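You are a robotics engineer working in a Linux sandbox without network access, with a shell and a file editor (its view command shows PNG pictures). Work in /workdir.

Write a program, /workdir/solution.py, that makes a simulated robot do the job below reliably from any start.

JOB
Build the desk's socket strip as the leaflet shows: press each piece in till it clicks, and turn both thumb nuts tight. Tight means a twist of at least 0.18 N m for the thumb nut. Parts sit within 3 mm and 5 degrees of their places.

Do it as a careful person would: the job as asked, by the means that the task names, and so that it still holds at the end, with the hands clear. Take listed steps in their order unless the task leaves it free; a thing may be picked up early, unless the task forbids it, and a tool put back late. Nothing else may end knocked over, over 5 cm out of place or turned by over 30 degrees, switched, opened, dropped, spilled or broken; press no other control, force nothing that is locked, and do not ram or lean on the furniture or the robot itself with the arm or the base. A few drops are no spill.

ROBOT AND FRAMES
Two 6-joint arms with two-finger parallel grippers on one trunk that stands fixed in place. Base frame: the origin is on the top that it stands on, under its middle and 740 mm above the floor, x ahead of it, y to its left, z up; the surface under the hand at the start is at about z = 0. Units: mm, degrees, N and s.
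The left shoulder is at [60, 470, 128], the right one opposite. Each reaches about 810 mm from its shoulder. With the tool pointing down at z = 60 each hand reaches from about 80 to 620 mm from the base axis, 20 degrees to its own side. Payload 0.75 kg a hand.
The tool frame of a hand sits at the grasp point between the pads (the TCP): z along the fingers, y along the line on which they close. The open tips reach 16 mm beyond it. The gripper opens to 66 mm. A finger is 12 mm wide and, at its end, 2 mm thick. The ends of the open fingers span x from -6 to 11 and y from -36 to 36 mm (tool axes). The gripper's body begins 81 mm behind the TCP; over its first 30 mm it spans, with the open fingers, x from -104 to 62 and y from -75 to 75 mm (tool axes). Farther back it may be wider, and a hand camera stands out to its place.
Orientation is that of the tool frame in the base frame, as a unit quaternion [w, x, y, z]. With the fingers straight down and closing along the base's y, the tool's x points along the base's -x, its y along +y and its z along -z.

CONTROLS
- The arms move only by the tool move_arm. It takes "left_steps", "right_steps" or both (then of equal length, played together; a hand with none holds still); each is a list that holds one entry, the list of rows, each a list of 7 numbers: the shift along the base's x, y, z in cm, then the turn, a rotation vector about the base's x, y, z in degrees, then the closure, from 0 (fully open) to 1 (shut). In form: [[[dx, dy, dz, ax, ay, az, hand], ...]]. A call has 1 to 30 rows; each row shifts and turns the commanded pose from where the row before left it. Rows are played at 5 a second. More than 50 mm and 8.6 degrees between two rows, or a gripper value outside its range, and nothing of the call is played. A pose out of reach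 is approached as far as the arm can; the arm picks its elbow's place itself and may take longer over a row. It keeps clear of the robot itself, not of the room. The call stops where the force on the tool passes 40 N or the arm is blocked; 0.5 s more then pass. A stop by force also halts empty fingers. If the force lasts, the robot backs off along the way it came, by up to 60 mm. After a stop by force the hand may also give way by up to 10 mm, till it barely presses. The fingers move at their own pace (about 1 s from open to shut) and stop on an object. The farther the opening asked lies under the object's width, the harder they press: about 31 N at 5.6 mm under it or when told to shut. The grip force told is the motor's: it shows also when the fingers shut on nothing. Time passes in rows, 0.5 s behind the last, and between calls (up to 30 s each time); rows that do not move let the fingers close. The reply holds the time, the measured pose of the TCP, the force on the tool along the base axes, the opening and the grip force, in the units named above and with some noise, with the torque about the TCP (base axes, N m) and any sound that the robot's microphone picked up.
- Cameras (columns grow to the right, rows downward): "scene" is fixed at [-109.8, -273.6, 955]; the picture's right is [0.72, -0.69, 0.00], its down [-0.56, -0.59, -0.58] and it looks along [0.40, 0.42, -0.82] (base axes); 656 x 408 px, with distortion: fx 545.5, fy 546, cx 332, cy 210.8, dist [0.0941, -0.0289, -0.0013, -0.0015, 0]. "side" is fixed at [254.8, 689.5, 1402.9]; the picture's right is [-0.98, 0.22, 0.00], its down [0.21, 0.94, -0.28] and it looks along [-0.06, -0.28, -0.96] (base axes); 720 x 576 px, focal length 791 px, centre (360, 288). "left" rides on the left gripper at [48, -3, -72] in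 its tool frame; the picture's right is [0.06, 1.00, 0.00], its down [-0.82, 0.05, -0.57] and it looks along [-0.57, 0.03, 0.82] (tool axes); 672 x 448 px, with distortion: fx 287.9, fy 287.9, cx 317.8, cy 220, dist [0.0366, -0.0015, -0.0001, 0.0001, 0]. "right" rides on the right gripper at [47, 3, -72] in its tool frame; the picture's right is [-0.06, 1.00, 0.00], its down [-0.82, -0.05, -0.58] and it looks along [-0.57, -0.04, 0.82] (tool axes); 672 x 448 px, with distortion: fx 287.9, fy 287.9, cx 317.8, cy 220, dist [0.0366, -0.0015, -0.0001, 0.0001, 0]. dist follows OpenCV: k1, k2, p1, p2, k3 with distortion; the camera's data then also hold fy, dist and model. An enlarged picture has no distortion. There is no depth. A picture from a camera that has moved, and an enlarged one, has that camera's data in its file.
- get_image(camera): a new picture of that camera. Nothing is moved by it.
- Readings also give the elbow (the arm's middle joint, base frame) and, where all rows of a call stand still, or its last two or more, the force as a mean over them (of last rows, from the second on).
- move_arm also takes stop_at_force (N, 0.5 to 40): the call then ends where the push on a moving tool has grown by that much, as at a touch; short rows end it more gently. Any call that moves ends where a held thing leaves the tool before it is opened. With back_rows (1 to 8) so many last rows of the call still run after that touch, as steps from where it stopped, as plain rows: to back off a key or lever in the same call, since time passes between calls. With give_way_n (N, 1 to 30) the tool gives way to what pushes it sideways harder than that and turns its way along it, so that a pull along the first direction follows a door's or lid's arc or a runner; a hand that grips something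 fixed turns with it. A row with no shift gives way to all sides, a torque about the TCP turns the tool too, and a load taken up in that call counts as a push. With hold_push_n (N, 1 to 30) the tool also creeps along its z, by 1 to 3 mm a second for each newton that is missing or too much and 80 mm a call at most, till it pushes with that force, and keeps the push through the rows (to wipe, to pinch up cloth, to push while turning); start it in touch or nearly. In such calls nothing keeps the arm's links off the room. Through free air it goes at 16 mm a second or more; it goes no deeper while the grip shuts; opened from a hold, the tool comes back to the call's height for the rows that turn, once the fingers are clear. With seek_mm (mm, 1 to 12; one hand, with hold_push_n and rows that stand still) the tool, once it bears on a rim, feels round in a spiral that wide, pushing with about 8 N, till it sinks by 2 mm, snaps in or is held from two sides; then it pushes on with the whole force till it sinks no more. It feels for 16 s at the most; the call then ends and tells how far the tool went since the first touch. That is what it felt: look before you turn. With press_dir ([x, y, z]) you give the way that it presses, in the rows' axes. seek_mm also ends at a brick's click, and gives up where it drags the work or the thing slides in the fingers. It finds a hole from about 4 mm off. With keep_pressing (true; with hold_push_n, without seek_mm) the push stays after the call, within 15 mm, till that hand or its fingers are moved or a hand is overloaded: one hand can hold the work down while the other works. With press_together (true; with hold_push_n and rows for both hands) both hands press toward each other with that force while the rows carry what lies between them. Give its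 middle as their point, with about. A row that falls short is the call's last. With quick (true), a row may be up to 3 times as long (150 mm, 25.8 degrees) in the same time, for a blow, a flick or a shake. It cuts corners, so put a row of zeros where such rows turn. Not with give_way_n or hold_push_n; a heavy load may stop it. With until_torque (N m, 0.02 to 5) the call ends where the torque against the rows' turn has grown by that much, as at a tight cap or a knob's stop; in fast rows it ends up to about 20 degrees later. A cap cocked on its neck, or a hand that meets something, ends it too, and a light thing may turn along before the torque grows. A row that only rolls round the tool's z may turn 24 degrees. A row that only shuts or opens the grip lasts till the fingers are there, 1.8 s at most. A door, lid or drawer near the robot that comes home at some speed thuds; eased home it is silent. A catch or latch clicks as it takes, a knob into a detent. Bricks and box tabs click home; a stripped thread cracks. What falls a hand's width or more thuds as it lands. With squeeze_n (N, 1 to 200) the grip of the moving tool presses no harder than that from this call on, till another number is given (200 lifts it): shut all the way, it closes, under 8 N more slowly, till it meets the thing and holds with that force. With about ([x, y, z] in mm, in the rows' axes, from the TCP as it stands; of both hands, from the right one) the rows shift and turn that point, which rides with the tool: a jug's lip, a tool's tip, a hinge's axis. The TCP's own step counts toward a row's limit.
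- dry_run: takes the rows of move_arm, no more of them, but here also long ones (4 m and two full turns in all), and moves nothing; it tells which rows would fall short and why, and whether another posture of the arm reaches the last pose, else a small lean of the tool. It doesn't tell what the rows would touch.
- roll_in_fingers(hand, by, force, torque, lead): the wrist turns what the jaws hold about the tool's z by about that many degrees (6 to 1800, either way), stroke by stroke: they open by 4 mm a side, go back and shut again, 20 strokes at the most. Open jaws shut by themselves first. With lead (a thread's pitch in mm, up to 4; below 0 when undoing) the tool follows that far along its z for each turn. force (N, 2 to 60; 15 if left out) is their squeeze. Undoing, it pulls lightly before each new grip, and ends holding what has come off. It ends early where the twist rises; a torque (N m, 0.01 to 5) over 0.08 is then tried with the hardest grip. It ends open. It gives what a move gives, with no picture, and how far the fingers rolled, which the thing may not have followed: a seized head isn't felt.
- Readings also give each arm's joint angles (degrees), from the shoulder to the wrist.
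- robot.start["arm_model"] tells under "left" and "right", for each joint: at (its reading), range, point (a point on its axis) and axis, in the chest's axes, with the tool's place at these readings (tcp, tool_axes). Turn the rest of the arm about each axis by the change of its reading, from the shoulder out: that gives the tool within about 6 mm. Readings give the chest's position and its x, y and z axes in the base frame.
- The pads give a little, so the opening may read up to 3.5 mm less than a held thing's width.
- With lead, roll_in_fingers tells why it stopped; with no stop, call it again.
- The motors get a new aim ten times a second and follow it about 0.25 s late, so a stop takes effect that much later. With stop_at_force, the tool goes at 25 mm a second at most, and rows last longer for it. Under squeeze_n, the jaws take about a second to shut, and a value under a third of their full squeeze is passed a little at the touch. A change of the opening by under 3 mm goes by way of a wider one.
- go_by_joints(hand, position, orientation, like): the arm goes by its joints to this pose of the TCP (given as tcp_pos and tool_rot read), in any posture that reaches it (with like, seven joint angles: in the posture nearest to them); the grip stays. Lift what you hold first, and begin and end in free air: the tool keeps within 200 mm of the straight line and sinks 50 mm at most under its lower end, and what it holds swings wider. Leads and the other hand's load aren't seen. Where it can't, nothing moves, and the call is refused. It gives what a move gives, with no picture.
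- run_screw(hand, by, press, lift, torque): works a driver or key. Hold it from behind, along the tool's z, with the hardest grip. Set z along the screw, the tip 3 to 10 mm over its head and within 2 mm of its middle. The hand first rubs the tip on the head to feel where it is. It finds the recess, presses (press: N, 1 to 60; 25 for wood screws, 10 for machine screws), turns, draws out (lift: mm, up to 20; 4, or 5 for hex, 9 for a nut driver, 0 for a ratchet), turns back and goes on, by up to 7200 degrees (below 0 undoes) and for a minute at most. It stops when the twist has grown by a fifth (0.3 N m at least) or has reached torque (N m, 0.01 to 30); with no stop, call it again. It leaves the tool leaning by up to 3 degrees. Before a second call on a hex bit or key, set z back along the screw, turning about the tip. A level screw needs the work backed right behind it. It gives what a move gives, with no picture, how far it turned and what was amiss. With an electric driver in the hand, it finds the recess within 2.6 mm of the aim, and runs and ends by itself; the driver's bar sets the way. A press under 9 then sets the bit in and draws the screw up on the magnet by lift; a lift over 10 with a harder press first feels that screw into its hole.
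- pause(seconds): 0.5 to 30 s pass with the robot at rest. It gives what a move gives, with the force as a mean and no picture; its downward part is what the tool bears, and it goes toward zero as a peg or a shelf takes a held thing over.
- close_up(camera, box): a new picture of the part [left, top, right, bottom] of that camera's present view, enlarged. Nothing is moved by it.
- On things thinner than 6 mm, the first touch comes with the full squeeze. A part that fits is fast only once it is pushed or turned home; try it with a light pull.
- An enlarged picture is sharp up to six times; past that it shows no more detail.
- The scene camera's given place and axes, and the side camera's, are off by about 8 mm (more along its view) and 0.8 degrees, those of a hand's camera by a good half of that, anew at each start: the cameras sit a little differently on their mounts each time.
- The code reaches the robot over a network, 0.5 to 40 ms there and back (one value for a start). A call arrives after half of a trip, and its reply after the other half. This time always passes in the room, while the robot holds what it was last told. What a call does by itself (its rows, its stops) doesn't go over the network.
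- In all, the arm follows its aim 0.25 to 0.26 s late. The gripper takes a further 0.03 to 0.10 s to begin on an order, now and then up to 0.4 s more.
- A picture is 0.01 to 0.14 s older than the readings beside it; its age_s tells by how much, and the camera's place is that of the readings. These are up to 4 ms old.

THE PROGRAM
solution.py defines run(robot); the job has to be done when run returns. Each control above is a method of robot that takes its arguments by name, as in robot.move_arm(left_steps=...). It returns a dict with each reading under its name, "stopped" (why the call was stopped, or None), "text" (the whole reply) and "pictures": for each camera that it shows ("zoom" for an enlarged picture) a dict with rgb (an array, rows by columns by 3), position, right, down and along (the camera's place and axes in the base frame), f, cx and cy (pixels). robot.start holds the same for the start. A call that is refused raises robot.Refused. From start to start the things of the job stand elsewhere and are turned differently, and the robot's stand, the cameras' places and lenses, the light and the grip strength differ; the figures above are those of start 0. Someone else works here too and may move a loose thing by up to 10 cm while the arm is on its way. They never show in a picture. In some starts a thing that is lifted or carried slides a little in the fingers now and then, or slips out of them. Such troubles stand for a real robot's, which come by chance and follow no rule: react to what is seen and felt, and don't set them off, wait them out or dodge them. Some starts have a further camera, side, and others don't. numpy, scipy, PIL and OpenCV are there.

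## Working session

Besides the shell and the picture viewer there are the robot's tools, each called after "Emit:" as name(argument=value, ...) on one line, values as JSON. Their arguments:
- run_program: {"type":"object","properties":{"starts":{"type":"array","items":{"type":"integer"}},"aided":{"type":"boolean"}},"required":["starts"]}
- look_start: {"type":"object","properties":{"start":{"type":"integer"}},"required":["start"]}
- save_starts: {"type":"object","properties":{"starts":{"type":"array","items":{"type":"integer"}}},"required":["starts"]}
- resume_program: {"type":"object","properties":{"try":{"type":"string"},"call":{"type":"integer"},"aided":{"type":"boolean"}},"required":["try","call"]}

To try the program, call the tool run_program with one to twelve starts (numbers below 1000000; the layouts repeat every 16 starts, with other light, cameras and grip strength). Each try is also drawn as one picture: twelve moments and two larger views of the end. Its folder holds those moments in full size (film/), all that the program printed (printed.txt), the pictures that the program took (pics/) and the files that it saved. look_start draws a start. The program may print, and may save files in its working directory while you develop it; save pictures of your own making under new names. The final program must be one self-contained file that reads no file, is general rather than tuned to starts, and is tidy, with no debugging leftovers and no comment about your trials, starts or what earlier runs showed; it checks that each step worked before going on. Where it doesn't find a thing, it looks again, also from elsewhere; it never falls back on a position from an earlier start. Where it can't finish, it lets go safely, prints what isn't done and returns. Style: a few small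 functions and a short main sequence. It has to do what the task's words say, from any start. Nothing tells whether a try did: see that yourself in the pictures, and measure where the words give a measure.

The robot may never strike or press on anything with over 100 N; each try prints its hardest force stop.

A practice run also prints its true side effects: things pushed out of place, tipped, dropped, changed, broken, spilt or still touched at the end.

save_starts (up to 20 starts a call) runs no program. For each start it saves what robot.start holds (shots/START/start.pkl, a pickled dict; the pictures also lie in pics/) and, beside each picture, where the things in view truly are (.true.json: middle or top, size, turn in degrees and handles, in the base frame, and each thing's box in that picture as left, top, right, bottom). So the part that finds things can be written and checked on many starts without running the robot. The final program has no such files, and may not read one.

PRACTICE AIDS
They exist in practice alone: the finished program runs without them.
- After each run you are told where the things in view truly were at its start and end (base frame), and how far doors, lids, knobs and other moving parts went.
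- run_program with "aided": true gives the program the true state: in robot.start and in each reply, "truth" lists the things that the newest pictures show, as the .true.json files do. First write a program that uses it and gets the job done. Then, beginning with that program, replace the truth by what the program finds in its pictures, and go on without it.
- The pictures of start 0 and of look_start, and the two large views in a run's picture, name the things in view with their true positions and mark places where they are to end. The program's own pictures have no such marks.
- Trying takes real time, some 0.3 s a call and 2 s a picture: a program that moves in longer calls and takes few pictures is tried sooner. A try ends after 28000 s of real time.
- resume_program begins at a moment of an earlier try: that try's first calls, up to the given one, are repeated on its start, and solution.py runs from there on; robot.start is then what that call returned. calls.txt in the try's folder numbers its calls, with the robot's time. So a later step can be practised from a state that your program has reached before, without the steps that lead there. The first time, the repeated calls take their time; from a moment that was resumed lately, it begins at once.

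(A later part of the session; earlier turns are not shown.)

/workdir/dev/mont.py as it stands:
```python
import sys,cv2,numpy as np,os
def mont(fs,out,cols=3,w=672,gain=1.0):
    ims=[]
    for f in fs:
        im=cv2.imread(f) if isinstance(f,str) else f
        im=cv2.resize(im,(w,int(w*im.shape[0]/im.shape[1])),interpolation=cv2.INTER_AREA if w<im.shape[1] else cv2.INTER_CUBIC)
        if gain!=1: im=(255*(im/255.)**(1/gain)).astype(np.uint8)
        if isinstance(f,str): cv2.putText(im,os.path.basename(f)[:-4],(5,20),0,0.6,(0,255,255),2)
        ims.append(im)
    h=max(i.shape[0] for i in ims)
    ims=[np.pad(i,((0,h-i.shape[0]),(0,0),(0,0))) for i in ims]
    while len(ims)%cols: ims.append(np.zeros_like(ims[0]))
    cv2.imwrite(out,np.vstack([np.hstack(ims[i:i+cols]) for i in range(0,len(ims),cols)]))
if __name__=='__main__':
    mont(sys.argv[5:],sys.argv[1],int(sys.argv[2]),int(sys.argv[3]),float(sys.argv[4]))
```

```bash
cd /workdir; cat src/e_scene* src/f_plan*
```

```text
# ---------------------------------------------------------------- where everything is

FLAT = spread(10, 10, 0.2, 0.1, 0.1, 4)  # the doubt about a thing newly seen on the table
STIRRED = spread(4, 4, 0, 0, 0, 3)  # how far a thing may have gone since it was last seen
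TABLE = np.stack(np.meshgrid(np.arange(0, 720, 3.0), np.arange(-360, 660, 3.0)), -1)


def convincing(fit):
    return fit is not None and fit.score > 0.45 and fit.colour > 0.45 and fit.score + 0.4 * fit.colour > 0.8


@lru_cache(None)
def stencil(thing, angle):
    """Weights over the table's cells: for the thing's footprint, and against a band around it."""
    half = int(thing.shape.radius / 3) + 7
    inside = np.zeros((2 * half + 1,) * 2, np.uint8)
    for corners in thing.shape.pieces:
        outline = apply(turn("z", angle) @ thing.rests[0], corners)[:, :2] / 3 + half
        cv2.fillConvexPoly(inside, cv2.convexHull(np.int32(outline.round())), 1)
    around = abs(cv2.distanceTransform(1 - inside, cv2.DIST_L2, 3) - 3.5) < 2
    return np.float32(inside / inside.sum() - 0.9 * around / around.sum())


def likely_places(view, thing):
    """Where the view has patches of the thing's colour and size: how good each is, its x and y, and its turn."""
    grid = level(TABLE.reshape(-1, 2), min(thing.lying(thing.rests[0])[2, 3] * 1.5, 20))
    pixels = view.project(grid).reshape(TABLE.shape)
    suits = likeness(view.read(pixels), thing.colour) * ((pixels > 0) & (pixels < view.size)).all(2)
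    for shape, at in view.blockers:
        for corners in shape.pieces:
            outline = view.onto(apply(at, corners), grid[0, 2])
            cv2.fillConvexPoly(suits, cv2.convexHull(np.int32((outline - TABLE[0, 0]) / 3)), 0)
    angles = range(0, 180, 5 if thing.long else 180)
    responses = np.array([cv2.filter2D(suits, -1, stencil(thing, angle)) for angle in angles])
    steepness = unit(view.camera[:3, 3] - grid)[:, 2].reshape(suits.shape)
    best = responses.max(0) * np.clip((steepness - 0.5) / 0.4, 0, 1)
    for _ in range(3):
        _, value, _, (column, row) = cv2.minMaxLoc(best)
        if value > 0.12:
            yield value, *TABLE[row, column], angles[responses[:, row, column].argmax()]
        cv2.circle(best, (column, row), min(int(thing.shape.radius / 3) + 2, 15), 0, -1)


class Scene:
    """The things and both arms' errors, kept together in one Kalman filter that the pictures feed."""

    def __init__(self, robot):
        self.arms = [Arm(robot, "left"), Arm(robot, "right")]
        self.active, self.surveys, self.oriented = None, 0, False
        self.trough, self.block = Thing("trough", trough_shape(), "slate"), Thing("block", block_shape(), "wood")
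        self.parts = job_parts()
        self.things = [self.block, self.trough] + self.parts
        self.fixtures = [(robot_shape(), np.eye(4))]
        self.unknown = [(unknown_room(), np.eye(4))]
        self.slots = {arm: slice(18 * k, 18 * k + 18) for k, arm in enumerate(self.arms)}
        self.slots.update({thing: slice(36 + 6 * k, 42 + 6 * k) for k, thing in enumerate(self.things)})
        self.doubt = np.zeros((36 + 6 * len(self.things),) * 2)
        for arm in self.arms:
            self.doubt[self.slots[arm], self.slots[arm]] = Arm.DOUBT

    def obstacles(self, *but):
        return self.fixtures + [(thing.shape, thing.pose) for thing in self.things
                                if thing.pose is not None and thing not in but]

    def neighbours(self, thing):
        return [other for other in self.things if other.pose is not None and other is not thing
                and other.shape.distance(apply(inv(other.pose), thing.pose[:3, 3])) < 70]

    def put(self, thing, at, doubt=FLAT):
        """Starts anew with where a thing is."""
        slot = self.slots[thing]
        self.doubt[slot], self.doubt[:, slot] = 0, 0
        self.doubt[slot, slot], thing.pose, thing.missing = doubt, at, False

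    def settle(self, part):
        """Makes a fitted part one with the trough."""
        self.trough.shape.add(part.shape, part.seat)
        part.seats[:] = [other for other in part.seats if norm((other - part.seat)[:2, 3]) > 5]
        part.pose, part.missing, part.fitted = None, False, True

    def snap(self, arm, points=None):
        """A view from the arm's camera, enlarged on the given points."""
        arm.mounted = arm.mounted or arm.gap > 65 and arm.find_mount()
        view = View(*arm.photograph(None if points is None else apply(inv(arm.tool), points)))
        view.arm, view.joints, view.in_tool, view.gap = arm, arm.joints, view.camera, round(arm.gap) - 1
        if arm.table_tone is None:
            self.face(view, None)
            grid = level(TABLE[::5, ::5].reshape(-1, 2), 0)
            arm.table_tone = np.median(view.read(view.project(grid[view.sees(grid)]))[0], axis=0)
        view.tone -= arm.table_tone
        return view

    def face(self, view, thing):
        """Brings the view's camera up to date, and lists what may hide the thing from it."""
        arm = view.arm
        if arm.last_look is not view.joints:
            kept = np.ones(len(self.doubt))
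            slack = np.arange(12, 18) + self.slots[arm].start
            kept[slack] = np.exp(-0.05 - norm(view.joints - arm.last_look) / 40)
            self.doubt *= np.outer(kept, kept)
            self.doubt[slack, slack] += (1 - kept[slack] ** 2) * np.diag(Arm.DOUBT)[12:]
            arm.errors[12:] *= kept[slack]
            arm.last_look = view.joints
        view.tool = arm.tool_at(view.joints)
        view.camera = view.tool @ view.in_tool
        view.blockers = self.obstacles(thing) + [(fingers(view.gap), view.tool)]
        if arm.held not in (None, thing):
            view.blockers.append((arm.held.shape, view.tool @ inv(arm.grasp)))

    def relation(self, view, place, thing=None):
        """How the filter's numbers move a thing at this place, as the view's camera sees it."""
        carry = np.eye(6)
        carry[:3, 3:] = np.radians(np.cross(np.eye(3), place - view.tool[:3, 3])).T
        relation = np.zeros((6, len(self.doubt)))
        relation[:, self.slots[view.arm]] = -carry @ view.arm.effects(view.joints)
        if thing:
            relation[:, self.slots[thing]] = np.eye(6)
        return relation

    def learn(self, view, thing, fit):
        """Takes in a fit. One that disagrees with the filter means that the thing has moved."""
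        slot, relation = self.slots[thing], self.relation(view, thing.pose[:3, 3], thing)
        seen = step_to(fit.pose, thing.pose)
        evidence = (fit.weight + inv(fit.doubt)) @ seen
        for moved in (0.003, 1):
            self.doubt[slot, slot] += moved * STIRRED
            prior = relation @ self.doubt @ relation.T
            posterior = inv(fit.weight + inv(prior))
            if evidence @ (seen - posterior @ evidence) < 12:
                break
        gain = self.doubt @ relation.T @ inv(prior)
        change = gain @ posterior @ evidence
        self.doubt -= gain @ (prior - posterior) @ gain.T
        self.doubt = (self.doubt + self.doubt.T) / 2
        for each in self.arms:
            each.errors += change[self.slots[each]]
        for each in self.things:
            if each.pose is not None:
                each.pose = nudge(each.pose, change[self.slots[each]])

    def track(self, view, thing):
        """Looks for a thing where it was. Tells whether it is there, or None if the view cannot show it."""
        self.face(view, thing)
        points, _, share = edges_seen(view, thing.shape, thing.pose)
        if (len(points) < 25 if thing.long else share < 0.6) or view.pixel(apply(thing.pose, points)).mean() > 1.8:
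            return None
        relation = self.relation(view, thing.pose[:3, 3], thing)
        doubt = relation @ self.doubt @ relation.T + STIRRED
        span = min(2 * doubt[5, 5] ** 0.5, 12) * (thing.turns <= 4 or 20 < tilt(thing.pose) < 160)
        angles = np.linspace(-span, span, 2 * int(span * thing.shape.radius / 300) + 1 + 2 * (span > 0))
        guesses = np.array([nudge(thing.pose, [0, 0, 0, 0, 0, angle]) for angle in sorted(angles, key=abs)])
        fits = [locate(view, thing.shape, guesses @ each, doubt) for each in thing.lookalikes()]
        fit = max(filter(convincing, fits), key=lambda fit: fit.merit + 0.4 * (fit is fits[0]), default=None)
        if not fit:
            thing.missing = thing.missing or bool(share > 0.8)
            return False
        if fit is not fits[0]:
            self.put(thing, fit.guess)
        thing.missing = False
        thing.lights.append(fit.light)
        self.learn(view, thing, fit)
        return True

    def fits_near(self, view, thing, x, y, angle, tumbled):
        """Fits of the thing, lying on the table near this place."""
        self.face(view, thing)
        relation = self.relation(view, np.array([x, y, 0]))
        doubt = relation @ self.doubt @ relation.T + spread(7, 7, 0.2, 0.1, 0.1, 5)
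        for rest in thing.rests if tumbled else thing.rests[:1]:
            angles = np.arange(0, 360 / (1 if 45 < tilt(rest) < 135 else thing.turns), 7.5)
            if thing.long:
                angles = angle + np.arange(-4, 5, 2)
            fit = locate(view, thing.shape, shift(x, y) @ turn("z", angles) @ thing.lying(rest), doubt)
            if convincing(fit) and fit.share > 0.65:
                yield fit

    def find(self, thing, views, tumbled=False):
        """Looks all over the views for a thing. It counts as found if most of those that show the place agree."""
        places = []
        for view in views:
            self.face(view, thing)
            places += [(value, view, place) for value, *place in likely_places(view, thing)]
        tried, found = [], []
        for _, view, place in sorted(places, key=lambda item: -item[0]):
            if len(tried) < 10 and sum(norm(np.subtract(place, other)[:2]) < 30 for other in tried) < 2:
                tried.append(place)
                found += [(fit, view) for fit in self.fits_near(view, thing, *place, tumbled)]
            if any(fit.score > 0.8 and fit.colour > 0.8 and fit.share > 0.9 for fit, _ in found):
                break
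        for fit, view in sorted(found, key=lambda item: -item[0].merit)[:3]:
            self.put(thing, fit.guess)
            thing.lights = []
            views = sorted(views, key=lambda other: (other is not view, -edges_seen(other, thing.shape, thing.pose)[2]))
            votes = [self.track(other, thing) for other in views[:None if thing.long else 5]]
            if votes.count(True) > votes.count(False) or votes[0] and min(fit.score, fit.colour) > 0.8:
                thing.missing = False
                return True
        thing.pose, thing.missing = None, True
        return False


# ---------------------------------------------------------------- moving without touching anything

def room(scene, arm, tools, gap, ignoring=(), load=None):
    """For each tool pose, how far the hand, the forearm and the points `load` stay from everything else."""
    balls = hand_balls(round(gap))
    if load is not None:
        balls = np.r_[balls, level(load, 0)]
    frames = arm.chain(arm.solve(tools))
    elbow, wrist = frames[2][:, None, :3, 3], frames[4][:, None, :3, 3]
    forearm = wrist + np.linspace(0.2, 1, 7)[:, None] * (elbow - wrist)
    points = np.concatenate([apply(tools, balls[:, :3]), forearm], 1)
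    radii = np.r_[balls[:, 3], [32] * 7] + np.zeros(points.shape[:2])
    free = np.minimum(points[..., 2] - radii, 40)
    for shape, at in scene.obstacles(*ignoring) + scene.unknown:
        corners = apply(at, shape.corners)
        reach = radii[..., None] + 40
        near = ((points > corners.min(0) - reach) & (points < corners.max(0) + reach)).all(2)
        if near.any():
            free[near] = np.minimum(free[near], shape.distance(apply(inv(at), points[near])) - radii[near])
    jutting = [0, 6, 10, 13, 14]
    own = norm(points[:, jutting, None] - forearm[:, None], axis=3) - radii[:, jutting, None] - 25
    return np.minimum(free.min(1), own.min((1, 2)))


def load_points(part, grasp):
    """Points on a held part's edges, in the tool frame."""
    return apply(inv(grasp), np.r_[part.shape.corners, part.shape.edges[::4, :3]])


def raised(arm, tool, height, pull):
    """The posture with the tool lifted to a height, and drawn toward the shoulder as far as that needs."""
    inward = unit((arm.shoulder - tool[:3, 3]) * [1, 1, 0])
    for extra in range(0, 200, 20):
        joints = arm.joints_for(pose(place=inward * (pull + extra) + UP * max(height - tool[2, 3], 0)) @ tool)
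        if joints[2] > 12:
            break
    return np.clip(joints, arm.LIMITS[0] - 4, arm.LIMITS[1] + 4)


def sweep_through(arm, stops):
    """Postures, one a row, that ease from each stop to the next."""
    path = []
    for start, end in zip(stops, stops[1:]):
        step = step_to(arm.chain(end)[5], arm.chain(start)[5])
        count = 1.4 * max(norm(step[:3]) / 38, norm(step[3:]) / 7.5, abs(end - start).max() / 9)
        if count > 0.05:
            shares = (1 - np.cos(np.linspace(0, np.pi, int(count) + 3)[1:])) / 2
            path += list(start + shares[:, None] * (end - start))
    return np.array(path or stops[-1:])


def travel(scene, arm, goal):
    """Takes the tool to a pose in free air, on the lowest way that keeps clear of everything."""
    load = load_points(arm.held, arm.grasp) if arm.held else None
    start, end, best = arm.tool, arm.joints_for(goal), (-np.inf, None)
    for height, pull in [(0, 0)] + [(height, pull) for pull in (0, 80) for height in (90, 120, 160, 220, 300)]:
        stops = [arm.joints, raised(arm, start, height, pull), raised(arm, goal, height, pull), end]
        path = sweep_through(arm, stops if height else stops[::3])
        checked = np.linspace(np.r_[[arm.joints], path[:-1]], path, 2, endpoint=False, axis=1).reshape(-1, 6)
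        tools = np.array([arm.tool_at(joints) for joints in [*checked, end]])
        free = room(scene, arm, tools, arm.gap, [arm.held], load)
        need = [free[k] + 0.15 * norm(tools[:, :3, 3] - tools[k, :3, 3], axis=1) - 2 for k in (0, -1)]
        spare = (free - np.minimum(np.minimum(*need), 18)).min()
        best = max(best, (spare, path), key=lambda option: option[0])
        if spare >= 0:
            break
    if best[0] < -8:
        raise Trouble(f"there is no clear way for the {arm.side} hand")
    arm.follow(best[1])


def park(scene, arm):
    """Takes the arm out of the way, over to its own side."""
    goal = pose(place=arm.shoulder + [250, 0, 130]) @ turn("y", 180)
    if norm(goal[:3, 3] - arm.tool[:3, 3]) > 40:
        travel(scene, arm, goal)


def take_turn(scene, arm):
    scene.active = arm
    for other in scene.arms:
        if other is not arm:
            park(scene, other)


def view_from(scene, arm, target, eyes, wide=None):
    """A whole picture of the target from the first of these places that the camera can get to, or None.

    If `wide` is given, the picture's long side is laid along that direction where possible.
    """
    ray = pose(place=arm.lens.camera[:3, 3]) @ turn("y", -18)
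    for eye in eyes:
        x, y, z = unit(np.subtract(target, eye))
        aimed = pose(place=eye) @ turn("z", np.degrees(np.arctan2(y, x))) @ turn("y", np.degrees(np.arccos(z)))
        tools = aimed @ turn("z", np.arange(0, 360, 15)) @ inv(ray)
        cost = arm.ease(tools) + abs(arm.solve(tools) - arm.joints).max(1) / 40
        cost += 0 if wide is None else 12 * (1 - (tools[:, :3, 1] @ wide) ** 2)
        cost[room(scene, arm, tools, 66) < 20] = np.inf
        if np.isfinite(cost.min()):
            take_turn(scene, arm)
            travel(scene, arm, tools[cost.argmin()])
            return scene.snap(arm)
    return None
```

```bash
cd /workdir; cat src/g_look* src/h_grasp*
```

```text
# ---------------------------------------------------------------- looking for things

def overview(scene):
    """Pictures of the whole table from both hands, each time from somewhat other places."""
    views, aside = [], (0, 50, -50)[scene.surveys % 3]
    scene.surveys += 1
    for arm, lanes in zip(scene.arms[::-1], ((-110,), (130, 420))):
        spots = [(x, y + aside, (0, 1, 0)) for y in lanes for x in (310, 130, 520)[::1 if y < 300 else -1]]
        for x, y, wide in spots + [(300, lanes[0] + 115, (1, 0, 0))]:
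            over = np.clip(x + aside, 190, 400), y if wide[1] else arm.shoulder[1] / 2
            eyes = [(over[0] + dx, over[1] + dy, z) for z in (420, 380, 340) for dx in (0, 40, -40) for dy in (0, 60, -60)]
            views.append(view_from(scene, arm, (x, y, 0), eyes, wide))
    return [view for view in views if view]


def take_stock(scene, views):
    """Finds what is missing, the long and the brightly coloured things first."""
    order = "slate wood red green blue yellow grey white black orange".split()
    for thing in sorted(scene.things, key=lambda thing: (not thing.long, order.index(thing.colour))):
        if thing.missing and scene.find(thing, views, scene.surveys > 1) and thing is scene.block and scene.unknown:
            scene.fixtures.append((furniture_shape(), pose(place=thing.pose[:3, 3])))
            scene.unknown = []
    grey, white = scene.parts[1:3]
    if grey.pose is not None and white.pose is not None and np.median(grey.lights) > np.median(white.lights):
        for part, at, lights in ((grey, white.pose, white.lights), (white, grey.pose, grey.lights)):
            scene.put(part, at)
            part.lights = lights


def nearest_first(scene, place):
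    return sorted(scene.arms, key=lambda arm: norm(arm.shoulder - place) - 150 * (arm is scene.active))


def search(scene, thing):
    """Looks for a thing: around where it was last, and failing that all over the table."""
    if thing.pose is not None:
        place, views = thing.pose[:3, 3] * [1, 1, 0], []
        for bearing in (0, 120, 240):
            eyes = [place + apply(turn("z", bearing + off), [out, 0, 270])[0] for out in (130, 60) for off in (0, 40, -40)]
            views.append(next(filter(None, (view_from(scene, arm, place, eyes) for arm in nearest_first(scene, place))), None))
        if scene.find(thing, [view for view in views if view], True):
            return
    take_stock(scene, overview(scene))
    if thing.missing:
        raise Trouble(f"the {thing.name} was not found")


def find_yellow_end(scene):
    """Turns the trough's frame so that its x points away from the yellow mark."""
    trough, mark = scene.trough, np.array([[x, -29.3, z] for x in range(-178, -154, 4) for z in (-2, 1, 4)])
    for away, height in ((110, 190), (150, 150), (80, 230)):
        ways = [np.eye(4), turn("z", 180)]
        for way in sorted(ways, key=lambda way: apply(trough.pose @ way, mark)[0, 0]):
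            target = apply(trough.pose @ way, mark.mean(0))[0]
            eyes = apply(trough.pose @ way, [(x, -29 - away, height) for x in (-140, -100, -180, -40)])
            views = (view_from(scene, arm, target, eyes) for arm in nearest_first(scene, target))
            view = next(filter(None, views), None)
            if view and scene.track(view, trough):
                scene.face(view, trough)
                points = apply(trough.pose @ way, mark)
                if (likeness(view.read(view.project(points))[0], "yellow") * view.sees(points)).mean() > 0.35:
                    trough.pose, scene.oriented = trough.pose @ way, True
                    return
    raise Trouble("the trough's yellow mark was not seen")


# ---------------------------------------------------------------- choosing grasps

HOVER = shift(z=45)
RELAY = 14  # the cost of putting a part down and gripping it anew


def reach_cost(arm, tools):
    cost = np.full(tools.shape[:-2], np.inf)
    near = (tilt(tools) > 110) & (norm(tools[..., :3, 3] - arm.shoulder, axis=-1) < 820)
    cost[near] = arm.ease(tools[near]) + arm.ease(HOVER @ tools[near]) / 3
    return cost


def grip_cost(scene, arm, part, tools, gaps):
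    """How awkward and how cramped it is to be at a part with these tool poses and openings."""
    cost, gaps = reach_cost(arm, tools), np.minimum(gaps, 66) + np.zeros(tools.shape[:-2])
    for gap in np.unique(gaps[np.isfinite(cost)]):
        chosen = np.isfinite(cost) & (gaps == gap)
        free = room(scene, arm, tools[chosen], gap, [part])
        cost[chosen] += np.where(free > 0.5, 6 * np.exp(-abs(free) / 3), np.inf)
    return cost


def seat_options(scene, arm, part, grasps, widths):
    """For each grasp, the cost of its best free seat, and that seat in the trough's frame."""
    seats = np.concatenate([seat @ part.twins for seat in part.seats])
    tools = (scene.trough.pose @ seats)[:, None] @ grasps
    upright = 180 - tilt(tools[0]) <= part.lean + 1
    cost = np.full(tools.shape[:2], np.inf)
    cost[:, upright] = grip_cost(scene, arm, part, tools[:, upright], widths[upright] + 6)
    cost += ((180 - tilt(tools)) / 35) ** 2
    return cost.min(0), seats[cost.argmin(0)]


def stopovers(scene, part):
    """Free places and ways to put a part down, and what it would cost to go on from each."""
    grid = level(np.mgrid[120:480:30, -300:520:30].reshape(2, -1).T, 8)
    free = np.min([shape.distance(apply(inv(at), grid)) for shape, at in scene.obstacles(part)], axis=0)
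    spots = []
    for index in np.argsort(-free):
        if free[index] > min(part.shape.radius, 40) + 12 and all(norm(grid[index] - spot) > 55 for spot in spots):
            spots.append(grid[index])
    poses = np.array([shift(x, y) @ turn("z", angle) @ part.lying(rest) for x, y, _ in spots
                      for rest in part.rests for angle in range(0, 360, 30)]).reshape(-1, 4, 4)
    onward = 60 + norm(poses[:, :3, 3] - scene.trough.pose[:3, 3], axis=1) / 20 + tilt(poses) / 6
    for arm in scene.arms:
        cost = seat_options(scene, arm, part, part.grasps, part.widths)[0] + 3 * part.ranks
        for index in np.argsort(cost)[:min(np.isfinite(cost).sum(), 48)]:
            tools = poses @ part.grasps[index]
            better = reach_cost(arm, tools) + cost[index] < onward - 1
            taken = grip_cost(scene, arm, part, tools[better], part.widths[index] + 14) + cost[index]
            onward[better] = np.minimum(onward[better], taken)
    cramped = np.min([shape.distance(apply(inv(at), poses[:, :3, 3])) for shape, at in scene.obstacles(part)], axis=0)
    onward += 12 * np.exp(-(cramped - 30) / 25) + 4 * (abs(poses[:, 2, 2] - part.rests[0][2, 2]) > 0.5)
    best = np.argsort(onward)[:600]
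    return poses[best], onward[best]


def stopover_option(scene, arm, part, grasp, width, poses, onward):
    """The cost of the best stopover for a grasp, and the part's pose there."""
    poses = (poses[:, None] @ part.twins[:1 if part.turns > 2 and tilt(grasp) > 175 else None]).reshape(-1, 4, 4)
    onward = np.repeat(onward, len(poses) // len(onward))
    best = np.argsort(reach_cost(arm, poses @ grasp) + onward)[:25]
    cost = grip_cost(scene, arm, part, poses[best] @ grasp, width + 14) + onward[best] + RELAY
    return cost.min(), poses[best[cost.argmin()]]


def choose_grasp(scene, part):
    """The arm, and the number of its grasp, that bring the part to its seat with the least trouble."""
    options, relays = [(np.inf, None, None)], []
    for arm in scene.arms:
        cost = grip_cost(scene, arm, part, part.pose @ part.grasps, part.widths + 14) + 3 * part.ranks
        cost += 2 * (arm is not scene.active)
        able = np.argsort(cost)[:np.isfinite(cost).sum()]
        if len(able):
            onward = seat_options(scene, arm, part, part.grasps[able], part.widths[able])[0]
            options += [(total, arm, index) for total, index in zip(cost[able] + onward, able)]
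            relays += [(cost[index], arm, index) for index in able[:12]]
    if min(option[0] for option in options) > RELAY + 14:
        places = stopovers(scene, part)
        options += [(cost + stopover_option(scene, arm, part, part.grasps[index], part.widths[index], *places)[0], arm, index)
                    for cost, arm, index in relays]
    _, arm, index = min(options, key=lambda option: option[0])
    if arm is None:
        raise Trouble(f"neither hand can get at the {part.name}")
    return arm, index
```

```bash
cd /workdir; cat src/i_work*; cat dev/dbg.py dev/cfg.py dev/build.sh dev/lg.sh dev/cl.sh dev/fm.sh
```

```text
# ---------------------------------------------------------------- handling the parts

def sight(scene, view, thing):
    """Brings up to date where a thing is that has to be in this view."""
    if not scene.track(view, thing):
        thing.missing = True
        raise Trouble(f"the {thing.name} is not where it was")


def rise(arm):
    if arm.tool[2, 3] < 120:
        arm.glide(HOVER @ arm.tool)


def fetch(scene, part):
    """Picks a part up, unless a close look at it calls for a new plan."""
    arm, index = choose_grasp(scene, part)
    grasp, width = part.grasps[index], part.widths[index]
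    take_turn(scene, arm)
    arm.grip(width + 14, wait=False)
    travel(scene, arm, HOVER @ part.pose @ grasp)
    for heights in ((25, 6), (3, 0)):
        planned, outline = part.pose, part.shape.corners + 30 * unit(part.shape.corners)
        view = scene.snap(arm, None if heights[1] else apply(planned, outline))
        sight(scene, view, part)
        for other in scene.neighbours(part) if heights[1] else ():
            scene.track(view, other)
        miss = step_to(part.pose, planned)
        if norm(miss[:3]) > 8 or norm(miss[3:]) > 16 or room(scene, arm, part.pose[None] @ grasp, arm.gap, [part]) < -1:
            return None if heights[1] else rise(arm)
        arm.glide(*[shift(z=height) @ part.pose @ grasp for height in heights])
    arm.grip(0)
    part.ranks[index] += 0.5
    if abs(arm.gap + 1.5 - width) > 4:
        raise Trouble(f"the fingers did not close on the {part.name}")
    arm.held, arm.grasp, arm.width, arm.pickup, arm.misses, part.pose = part, grasp, width, arm.tool, 0, None
    rise(arm)


def check_hold(scene, arm):
    """Measures how the part sits in the fingers. Gives the view that was used."""
    part, view = arm.held, scene.snap(arm)
    scene.face(view, part)
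    axes = np.kron(np.eye(2), view.tool[:3, :3])
    for slide, angles in ((3, (0, -6, 6)), (8, range(-48, 49, 6))):
        slid = view.tool @ pose(place=PAD) @ turn("y", angles) @ pose(place=-PAD) @ inv(arm.grasp)
        fit = locate(view, part.shape, slid, axes @ spread(slide, 0.6, slide, 1, 3, 1) @ axes.T)
        if convincing(fit) and arm.gap > arm.width - 6:
            arm.grasp = inv(fit.pose) @ view.tool
            return view
    arm.misses += 1
    raise Trouble(f"the {part.name} does not sit in the fingers as it should")


def let_go(scene, arm):
    part = arm.held
    scene.put(part, arm.tool @ inv(arm.grasp), spread(2, 2, 2, 2, 2, 2))
    arm.held = None
    arm.grip(arm.width + 8)
    rise(arm)


def set_down(scene, arm, at):
    part = arm.held
    travel(scene, arm, shift(z=25) @ at @ arm.grasp)
    check_hold(scene, arm)
    arm.glide(shift(z=5) @ at @ arm.grasp, shift(z=-1.5) @ at @ arm.grasp, pace=6)
    let_go(scene, arm)
    scene.put(part, at, spread(2, 2, 0.2, 0.1, 0.1, 2))


def put_back(scene, arm):
    """Lowers the held part to where it was taken from, however it sits in the fingers."""
    part = arm.held
    travel(scene, arm, HOVER @ arm.pickup)
    arm.glide(shift(z=18) @ arm.pickup)
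    arm.press(3)
    let_go(scene, arm)
    part.missing = part.dropped = True


def deliver(scene, arm):
    """Takes the held part to its seat, or to a stopover if the grasp does not suit the seat."""
    part = arm.held
    take_turn(scene, arm)
    if arm.misses < 3:
        check_hold(scene, arm)
        (cost,), (seat,) = seat_options(scene, arm, part, arm.grasp[None], np.array([arm.width]))
        if cost > RELAY + 8:
            other_cost, at = stopover_option(scene, arm, part, arm.grasp, arm.width, *stopovers(scene, part))
            if other_cost < cost:
                return set_down(scene, arm, at)
        if np.isfinite(cost):
            return install(scene, arm, seat)
    put_back(scene, arm)


# ---------------------------------------------------------------- fitting the parts

def line_up(scene, arm, seat):
    """Brings the held part to just above the mouth of its seat."""
    part, trough = arm.held, scene.trough

    def above(height):
        return trough.pose @ shift(z=part.entry + height) @ seat

    travel(scene, arm, above(22) @ arm.grasp)
    for height in (12, 3, 3):
        sight(scene, check_hold(scene, arm), trough)
        if 180 - tilt(seat @ arm.grasp) > part.lean + 5:
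            raise Trouble(f"the {part.name} has slid in the fingers")
        for _ in range(4):
            miss = step_to(above(height), arm.tool @ inv(arm.grasp))
            if norm(miss * [1, 1, 0.2, 0.3, 0.3, part.shape.radius / 57]) < (0.7 if height == 3 else 2.5):
                break
            arm.glide(above(height) @ arm.grasp, pace=4)


def press_in(scene, arm, seat):
    """Presses the held part into its seat and checks that it has gone in."""
    part, arm.clicked = arm.held, False
    arm.glide(scene.trough.pose @ shift(z=part.entry - 3) @ seat @ arm.grasp, pace=3)
    arm.press(15 if part.clicks else 8, seek_mm=3)
    if arm.clicked:
        return arm.press(12)
    scene.track(check_hold(scene, arm), scene.trough)
    if step_to(arm.tool @ inv(arm.grasp), scene.trough.pose @ seat)[2] > part.entry - 3:
        arm.misses += 1
        raise Trouble(f"the {part.name} did not go in")
    if part.clicks:
        arm.press(26)


def install(scene, arm, seat):
    part = arm.held
    line_up(scene, arm, seat)
    press_in(scene, arm, seat)
    part.seat, part.fitter = seat, arm
    let_go(scene, arm)


def come_down(scene, part, gap, tips):
    """Lowers the upright hand onto a part in its seat, till the fingertips are at `tips` in the part's frame."""
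    arm, trough = part.fitter, scene.trough
    grasps = part.seat @ part.twins @ turn("y", 180) @ shift(-tips[0], 0, -tips[1] - 16)
    grasp = grasps[reach_cost(arm, trough.pose @ grasps).argmin()]
    arm.grip(gap, wait=False)
    travel(scene, arm, shift(z=25) @ trough.pose @ grasp)
    sight(scene, scene.snap(arm), trough)
    arm.glide(shift(z=12) @ trough.pose @ grasp, trough.pose @ grasp, pace=6)
    scene.put(part, trough.pose @ part.seat)


def push_home(scene, part):
    come_down(scene, part, part.widths[0] - 10, (PAD[0], part.shape.pieces[0][:, 2].max() + 10))
    part.fitter.press(28)
    rise(part.fitter)


def tighten(scene, nut):
    """Runs a nut down its stud. Tells whether it ends up resisting the twist from the start of a new grip."""
    arm = nut.fitter
    for _ in range(10):
        come_down(scene, nut, 42, (0, 0))
        reply = arm.take(arm.robot.roll_in_fingers(hand=arm.side, by=720, lead=0.8, torque=TWIST))
        arm.grip(42)
        rise(arm)
        if "twist" in str(reply["stopped"]) and reply["fingers rolled"] < 60:
            return True
    return False


def sits(scene, part):
    """Tells from a picture whether a part is down in its seat."""
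    view = scene.snap(part.fitter)
    scene.track(view, scene.trough)
    scene.face(view, part)
    guesses = [scene.trough.pose @ shift(z=height) @ part.seat for height in range(0, part.entry, 4)]
    fit = locate(view, part.shape, guesses, spread(0.5, 0.5, 3, 1, 1, 1))
    if not convincing(fit):
        part.missing = part.dropped = True
        return False
    scene.put(part, fit.pose, spread(2, 2, 2, 2, 2, 2))
    return step_to(fit.pose, guesses[0])[2] < 2.5


def fasten(scene, part):
    """Makes a part fast that stands in its seat."""
    arm = part.fitter
    take_turn(scene, arm)
    if part.clicks and not arm.clicked:
        push_home(scene, part)
    fast = tighten(scene, part) if part.name == "thumb nut" else part.clicks and arm.clicked
    if not (sits(scene, part) or fast):
        part.seat = None
        raise Trouble(f"the {part.name} is not down in its seat")
    scene.settle(part)


# ---------------------------------------------------------------- the job

def recover(scene, arm):
    """After trouble: notes a lost part, lets go of anything gripped by mistake and lifts the hand."""
    arm.send([np.zeros(6)] * 2)
    if arm.held and arm.gap < arm.width - 6:
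        part, arm.held = arm.held, None
        scene.put(part, part.lying(part.rests[0], *arm.tool[:2, 3]))
        part.missing = part.dropped = True
    if not arm.held and arm.closure == 1:
        arm.grip(arm.gap + 10)
    rise(arm)


def next_step(scene, part):
    holders = [arm for arm in scene.arms if arm.held]
    if scene.unknown or scene.trough.missing:
        search(scene, scene.block if scene.unknown else scene.trough)
    elif not scene.oriented:
        find_yellow_end(scene)
    elif holders:
        deliver(scene, holders[0])
    elif part.seat is not None:
        fasten(scene, part)
    elif part.missing:
        search(scene, part)
    else:
        fetch(scene, part)


def attempt(scene, action, *arguments):
    """Does an action, and gets the hand clear if it goes wrong. Tells whether it went well."""
    try:
        action(scene, *arguments)
        return True
    except (Trouble, scene.arms[0].robot.Refused) as trouble:
        print(f"Trouble: {trouble}.")
        if action is not recover and scene.active:
            attempt(scene, recover, scene.active)
        return False


def fit_part(scene, part):
    patience = 40
    while patience > 0 and not part.fitted:
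        patience -= 1 if attempt(scene, next_step, part) else 3
    return part.fitted


def run(robot):
    scene = Scene(robot)
    finished = all(fit_part(scene, part) for part in scene.parts)
    for arm in scene.arms:
        if arm.held:
            attempt(scene, put_back, arm)
        attempt(scene, park, arm)
    left = ", ".join(part.name for part in scene.parts if not part.fitted)
    print("The socket strip is built." if finished else f"Not fitted: {left}.")


# ---- development only
import pickle, time, traceback, sys
np.set_printoptions(suppress=True, linewidth=200, precision=1)
cv2.setNumThreads(1)
LOG = open('log.txt', 'w'); CUR = {}
def log(*a): print(*a, file=LOG, flush=True)
def brief(r, side):
    other = 'right' if side == 'left' else 'left'
    return ' | '.join(l for l in r['text'].split('\n') if not l.startswith(other) and not any(k in l for k in ('tcp_pos', 'tool_rot', 'joint', 'elbow', 'chest', 'contact_force', 'stops so far', 'finger_force', 'wrist_torque'))).replace('; the commanded pose is now the measured one', '').replace(' (the readings are from after the stop)', '').replace(side + '_', '').replace(f'the {side} tool went since the first touch', 'went').replace('it sank and bears again, or is held from two sides', 'sank').replace(f' ({side} hand)', '')
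class Recorder:
    def __init__(s, robot):
        s.robot, s.start, s.Refused, s.n, s.t = robot, robot.start, robot.Refused, 0, 0
        s.f = open('calls.pkl', 'wb'); pickle.dump({k: v for k, v in robot.start.items()}, s.f)
    def __getattr__(s, name):
        def call(**kw):
            r = getattr(s.robot, name)(**kw); s.n += 1; s.t = r.get('t', s.t)
            slim = dict(r); slim['pictures'] = {k: {**p, 'rgb': cv2.imencode('.png', p['rgb'])[1]} for k, p in r.get('pictures', {}).items()}
            pickle.dump((name, kw, slim), s.f); s.f.flush()
            if name != 'close_up' and (r.get('stopped') or 'heard' in r or 'hold_push_n' in kw or name != 'move_arm'):
                log(f'  #{s.n}', {k: v for k, v in kw.items() if k in ('hold_push_n', 'seek_mm', 'by')} or '', brief(r, kw.get('hand') or ('left' if 'left_steps' in kw else 'right')))
            return r
        return call
def state_of(o, memo):
    if id(o) in memo: return memo[id(o)]
    if isinstance(o, Recorder): return ('@robot',)
    if isinstance(o, (Scene, Arm, Thing, Shape, View)):
        memo[id(o)] = r = ['@obj', type(o).__name__, {}]
        r[2].update({k: state_of(v, memo) for k, v in o.__dict__.items() if k != 'tone'}); return r
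    if isinstance(o, dict): return ('@dict', [(state_of(k, memo), state_of(v, memo)) for k, v in o.items()])
    if type(o) in (list, tuple):
        memo[id(o)] = r = ['@' + type(o).__name__, []]; r[1] += [state_of(v, memo) for v in o]; return r
    return o
def object_of(o, memo):
    if not isinstance(o, (list, tuple)): return o
    if id(o) in memo: return memo[id(o)]
    if o[0] == '@robot': return CUR['robot']
    if o[0] == '@dict': return {object_of(k, memo): object_of(v, memo) for k, v in o[1]}
    if o[0] == '@obj':
        memo[id(o)] = r = object.__new__(globals()[o[1]]); r.__dict__.update({k: object_of(v, memo) for k, v in o[2].items()}); return r
    if o[0] == '@tuple': return tuple(object_of(v, memo) for v in o[1])
    memo[id(o)] = r = []; r += [object_of(v, memo) for v in o[1]]; return r
def checkpoint(scene):
    pickle.dump(state_of(scene, {}), open(f"cp{CUR['robot'].n}.pkl", 'wb'))
def show(view, items, name):
    im = (255 * np.clip(np.exp(view.tone[..., :1] + np.dstack([-view.tone[..., 2] * 2 / 3, view.tone[..., 2] / 3 - view.tone[..., 1] / 2, view.tone[..., 2] / 3 + view.tone[..., 1] / 2])) * .5, 0, 1) ** .7).astype(np.uint8).copy()
    for (sh, T), col in zip(items, ((255, 0, 255), (0, 255, 255), (255, 255, 0))):
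        for u in view.project(apply(T, edges_seen(view, sh, T)[0])): cv2.circle(im, tuple((u * 16).astype(int)), 10, col, -1, cv2.LINE_AA, 4)
    cv2.imwrite(name, im, [cv2.IMWRITE_JPEG_QUALITY, 85])
_locate = locate
def locate(view, shape, guesses, doubt, tries=3):
    f = _locate(view, shape, guesses, doubt, tries)
    if not CUR.get('quiet') and f and f.score and hasattr(view, 'arm'):
        CUR['k'] = CUR.get('k', 0) + 1; name = f"f{CUR['robot'].n:03d}_{CUR['k']}.jpg"; show(view, [(shape, f.pose)], name)
        who = [t.name for t in CUR['scene'].things if t.shape is shape][0]
        log(f'     {name} {who} s{f.score:.2f} c{f.colour:.2f} sh{f.share:.2f} m{f.merit:.1f}', step_to(f.pose, guesses[0]))
    return f
def where(t): return f'{t.name} ' + ('?' if t.pose is None else f'{t.pose[:3, 3]} yaw {np.degrees(np.arctan2(t.pose[1, 0], t.pose[0, 0])):.0f} tilt {tilt(t.pose):.0f}') + ' MISSING' * bool(t.missing)
_find = Scene.find
def find(self, thing, views, *a):
    CUR['quiet'] = 1; r = _find(self, thing, views, *a); CUR['quiet'] = 0; log('  find', where(thing)); return r
Scene.find = find
def trace(name, after=None):
    inner = globals()[name]
    def outer(scene, *a):
        log(f" {name} #{CUR['robot'].n} t={CUR['robot'].t}", *[x.side if isinstance(x, Arm) else where(x) for x in a if isinstance(x, (Arm, Thing))])
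        try: r = inner(scene, *a)
        except Exception as e:
            if not hasattr(e, 'told'): e.told = 1; log(f"!! #{CUR['robot'].n}", repr(e))
            raise
        if after: log('   ->', after(scene, r, *a))
        return r
    globals()[name] = outer
for name in 'search set_down put_back push_home tighten recover find_yellow_end'.split(): trace(name)
trace('fetch', lambda s, r, p: [(a.side, 'width', a.width, 'gap', a.gap, 'lean', round(180 - tilt(a.tool))) for a in s.arms if a.held])
trace('line_up', lambda s, r, a, seat: (step_to(inv(s.trough.pose) @ a.tool @ inv(a.grasp), seat), 'lean', round(180 - tilt(a.tool))))
trace('press_in', lambda s, r, a, seat: (step_to(inv(s.trough.pose) @ a.tool @ inv(a.grasp), seat), 'clicked', a.clicked))
trace('sits', lambda s, r, p: ('sits', p.name, r, step_to(inv(s.trough.pose) @ p.pose, p.seat)))
_next = next_step
def next_step(scene, part):
    CUR['scene'] = scene; checkpoint(scene); log(f"== cp{CUR['robot'].n} cpu={time.process_time():.0f} {part.name}")
    if UPTO and scene.parts.index(part) >= UPTO: part.fitted = True; return
    _next(scene, part)
_run, _Scene = run, Scene
def run(robot):
    CUR['robot'] = robot = Recorder(robot)
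    if RESUME:
        robot.n = int(RESUME.split('cp')[-1][:-4]); scene = object_of(pickle.load(open(RESUME, 'rb')), {})
        Scene.__init__ = lambda self, robot: self.__dict__.update(scene.__dict__)
    try: _run(robot)
    except Exception: log(traceback.format_exc()); raise
    log('END', robot.n, robot.t)
RESUME=None; UPTO=None
#!/bin/sh
# usage: build.sh [extra files]
cd /workdir; cat src/[a-y]_*.py > solution.py; for f in "$@"; do cat $f >> solution.py; done; python3 -m py_compile solution.py && wc -l solution.py
#!/bin/sh
# usage: lg.sh folder from to   (call numbers)
awk -v a=$2 -v b=$3 '/^== cp/{n=substr($2,3)+0} n>=a&&n<=b' /workdir/runs/$1/log.txt | sed 's/np.float64//; s/\.jpg//; s/  */ /g; s/\[ /[/g; s/ module//; s/yellow network //; s/the commanded pose is now the measured one//' | cut -c1-${4:-170}
#!/bin/sh
sed "s/np.float64//; s/\.jpg//; s/  */ /g; s/\[ /[/g; s/ module//; s/yellow network //; s/mean force/F/; s/finger_gap/gap/; s/stopped in row//; s/array//; s/'hold_push_n'/N/; s/, 'seek_mm'/ seek/; s/orange //; s/ carrier//; s/; the commanded.*//; s/\.0\b//g; s/\. / /g" | cut -c1-${1:-130}
#!/bin/sh
# usage: fm.sh folder cols width names...   (overlay names without .jpg, or film moments)
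cd /workdir; R=runs/$1; c=$2; w=$3; shift 3; L=""; for n in "$@"; do L="$L $(ls $R/$n*.jpg $R/film/$n* 2>/dev/null | head -1)"; done; rm -f v/a.png; python3 dev/mont.py v/a.png $c $w 1.0 $L
```

```bash
cd /workdir; ls runs | tail -30; ls runs/016_start9 | grep -v '^f[0-9]' | grep -v '^cp' ; ls runs/016_start9/film; cat dev/load.py; nproc; free -g
```

```text
009_start0
009_start10
009_start12
009_start13
009_start2
009_start3
009_start5
009_start6
009_start7
009_start8
010_start0
010_start4
011_start4
012_start4
013_start0
013_start4
014_start4
015_start4
016_start0
016_start10
016_start11
016_start12
016_start13
016_start2
016_start3
016_start5
016_start6
016_start7
016_start8
016_start9
calls.pkl
calls.txt
film
film.png
log.txt
pics
printed.txt
solution.py
00_0s.png
01_45s.png
02_127s.png
03_190s.png
04_269s.png
05_465s.png
06_757s.png
07_1271s.png
08_1535s.png
09_1799s.png
10_2222s.png
11_2541s.png
import os; os.environ.setdefault('OMP_NUM_THREADS','1'); os.environ.setdefault('OPENBLAS_NUM_THREADS','1')
import glob,sys,pickle,time,json; sys.path.insert(0,'/workdir/dev')
for f in sorted(glob.glob('/workdir/src/[a-y]_*.py')): exec(compile(open(f).read(),f,'exec'))
from mont import mont
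np.set_printoptions(suppress=True,linewidth=200,precision=2)
cv2.setNumThreads(1)
def truth(st):
    T={}
    for f in glob.glob(f'/workdir/shots/{st}/pics/*.true.json'):
        for t in json.load(open(f))['things']: T[(t['name'],tuple(t['centre']))]=t
    return list(T.values())
def draw(view,rgb,items,gain=1.4,im=None,col=(255,0,255)):
    if im is None: im=(255*(rgb[:,:,::-1]/255.)**(1/gain)).astype(np.uint8).copy()
    for sh,T in items:
        for u in view.project(apply(T,edges_seen(view,sh,T)[0])): cv2.circle(im,tuple((u*16).astype(int)),9,col,-1,cv2.LINE_AA,4)
    return im
def versus(thing,tr):
    c=[t for t in tr if thing.name in t['name']]
    if thing.pose is None or not c: return None
    t=min(c,key=lambda t:norm(thing.pose[:3,3]-t['centre'])); d=thing.pose[:3,3]-t['centre']; d[2]+=12*(thing.name=='trough')+2*('switch' in thing.name)
    return np.r_[d,(np.degrees(np.arctan2(thing.pose[1,0],thing.pose[0,0]))-t['yaw']+90)%180-90 if thing.turns<3 else 0]
def calls(folder):
    f=open(f'/workdir/runs/{folder}/calls.pkl','rb'); start=pickle.load(f); L=[]
    while True:
        try: L.append(pickle.load(f))
        except Exception: return start,L
def unpack(r):
    r=dict(r); r['pictures']={k:{**p,'rgb':cv2.imdecode(p['rgb'],1)} for k,p in r['pictures'].items()}; return r
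class Shown:
    reply=None
    def close_up(s,camera,box): return s.reply or dict(pictures=dict(zoom=s.start["pictures"][camera]))
def survey_views(folder,most=11):
    rb=Shown(); rb.start,L=calls(folder); sc=Scene(rb); V=[]; n=0
    for name,kw,r in L:
        if name=='move_arm': sc.arms['right_steps' in kw].take(r)
        else:
            arm=sc.arms[kw['camera']=='right']; rb.reply=unpack(r); n+=1
            if n<3: arm.find_mount()
            elif len(V)>=most: break
            else: V.append(sc.snap(arm)); V[-1].rgb=rb.reply['pictures']['zoom']['rgb']
    return sc,V
def true_pose(thing,t):
    c=np.array(t['centre'],float); c[2]-=12*(thing.name=='trough')+2*('switch' in thing.name)
    return shift(*c)@turn('z',t['yaw'])@thing.rests[0]
STARTS=[0,2,3,5,6,7,8,10,12,13]
2
               total        used        free      shared  buff/cache   available
Mem:               3           0           2           0           0           3
Swap:              0           0           0
```

View /workdir/runs/016_start2/f210_100.jpg

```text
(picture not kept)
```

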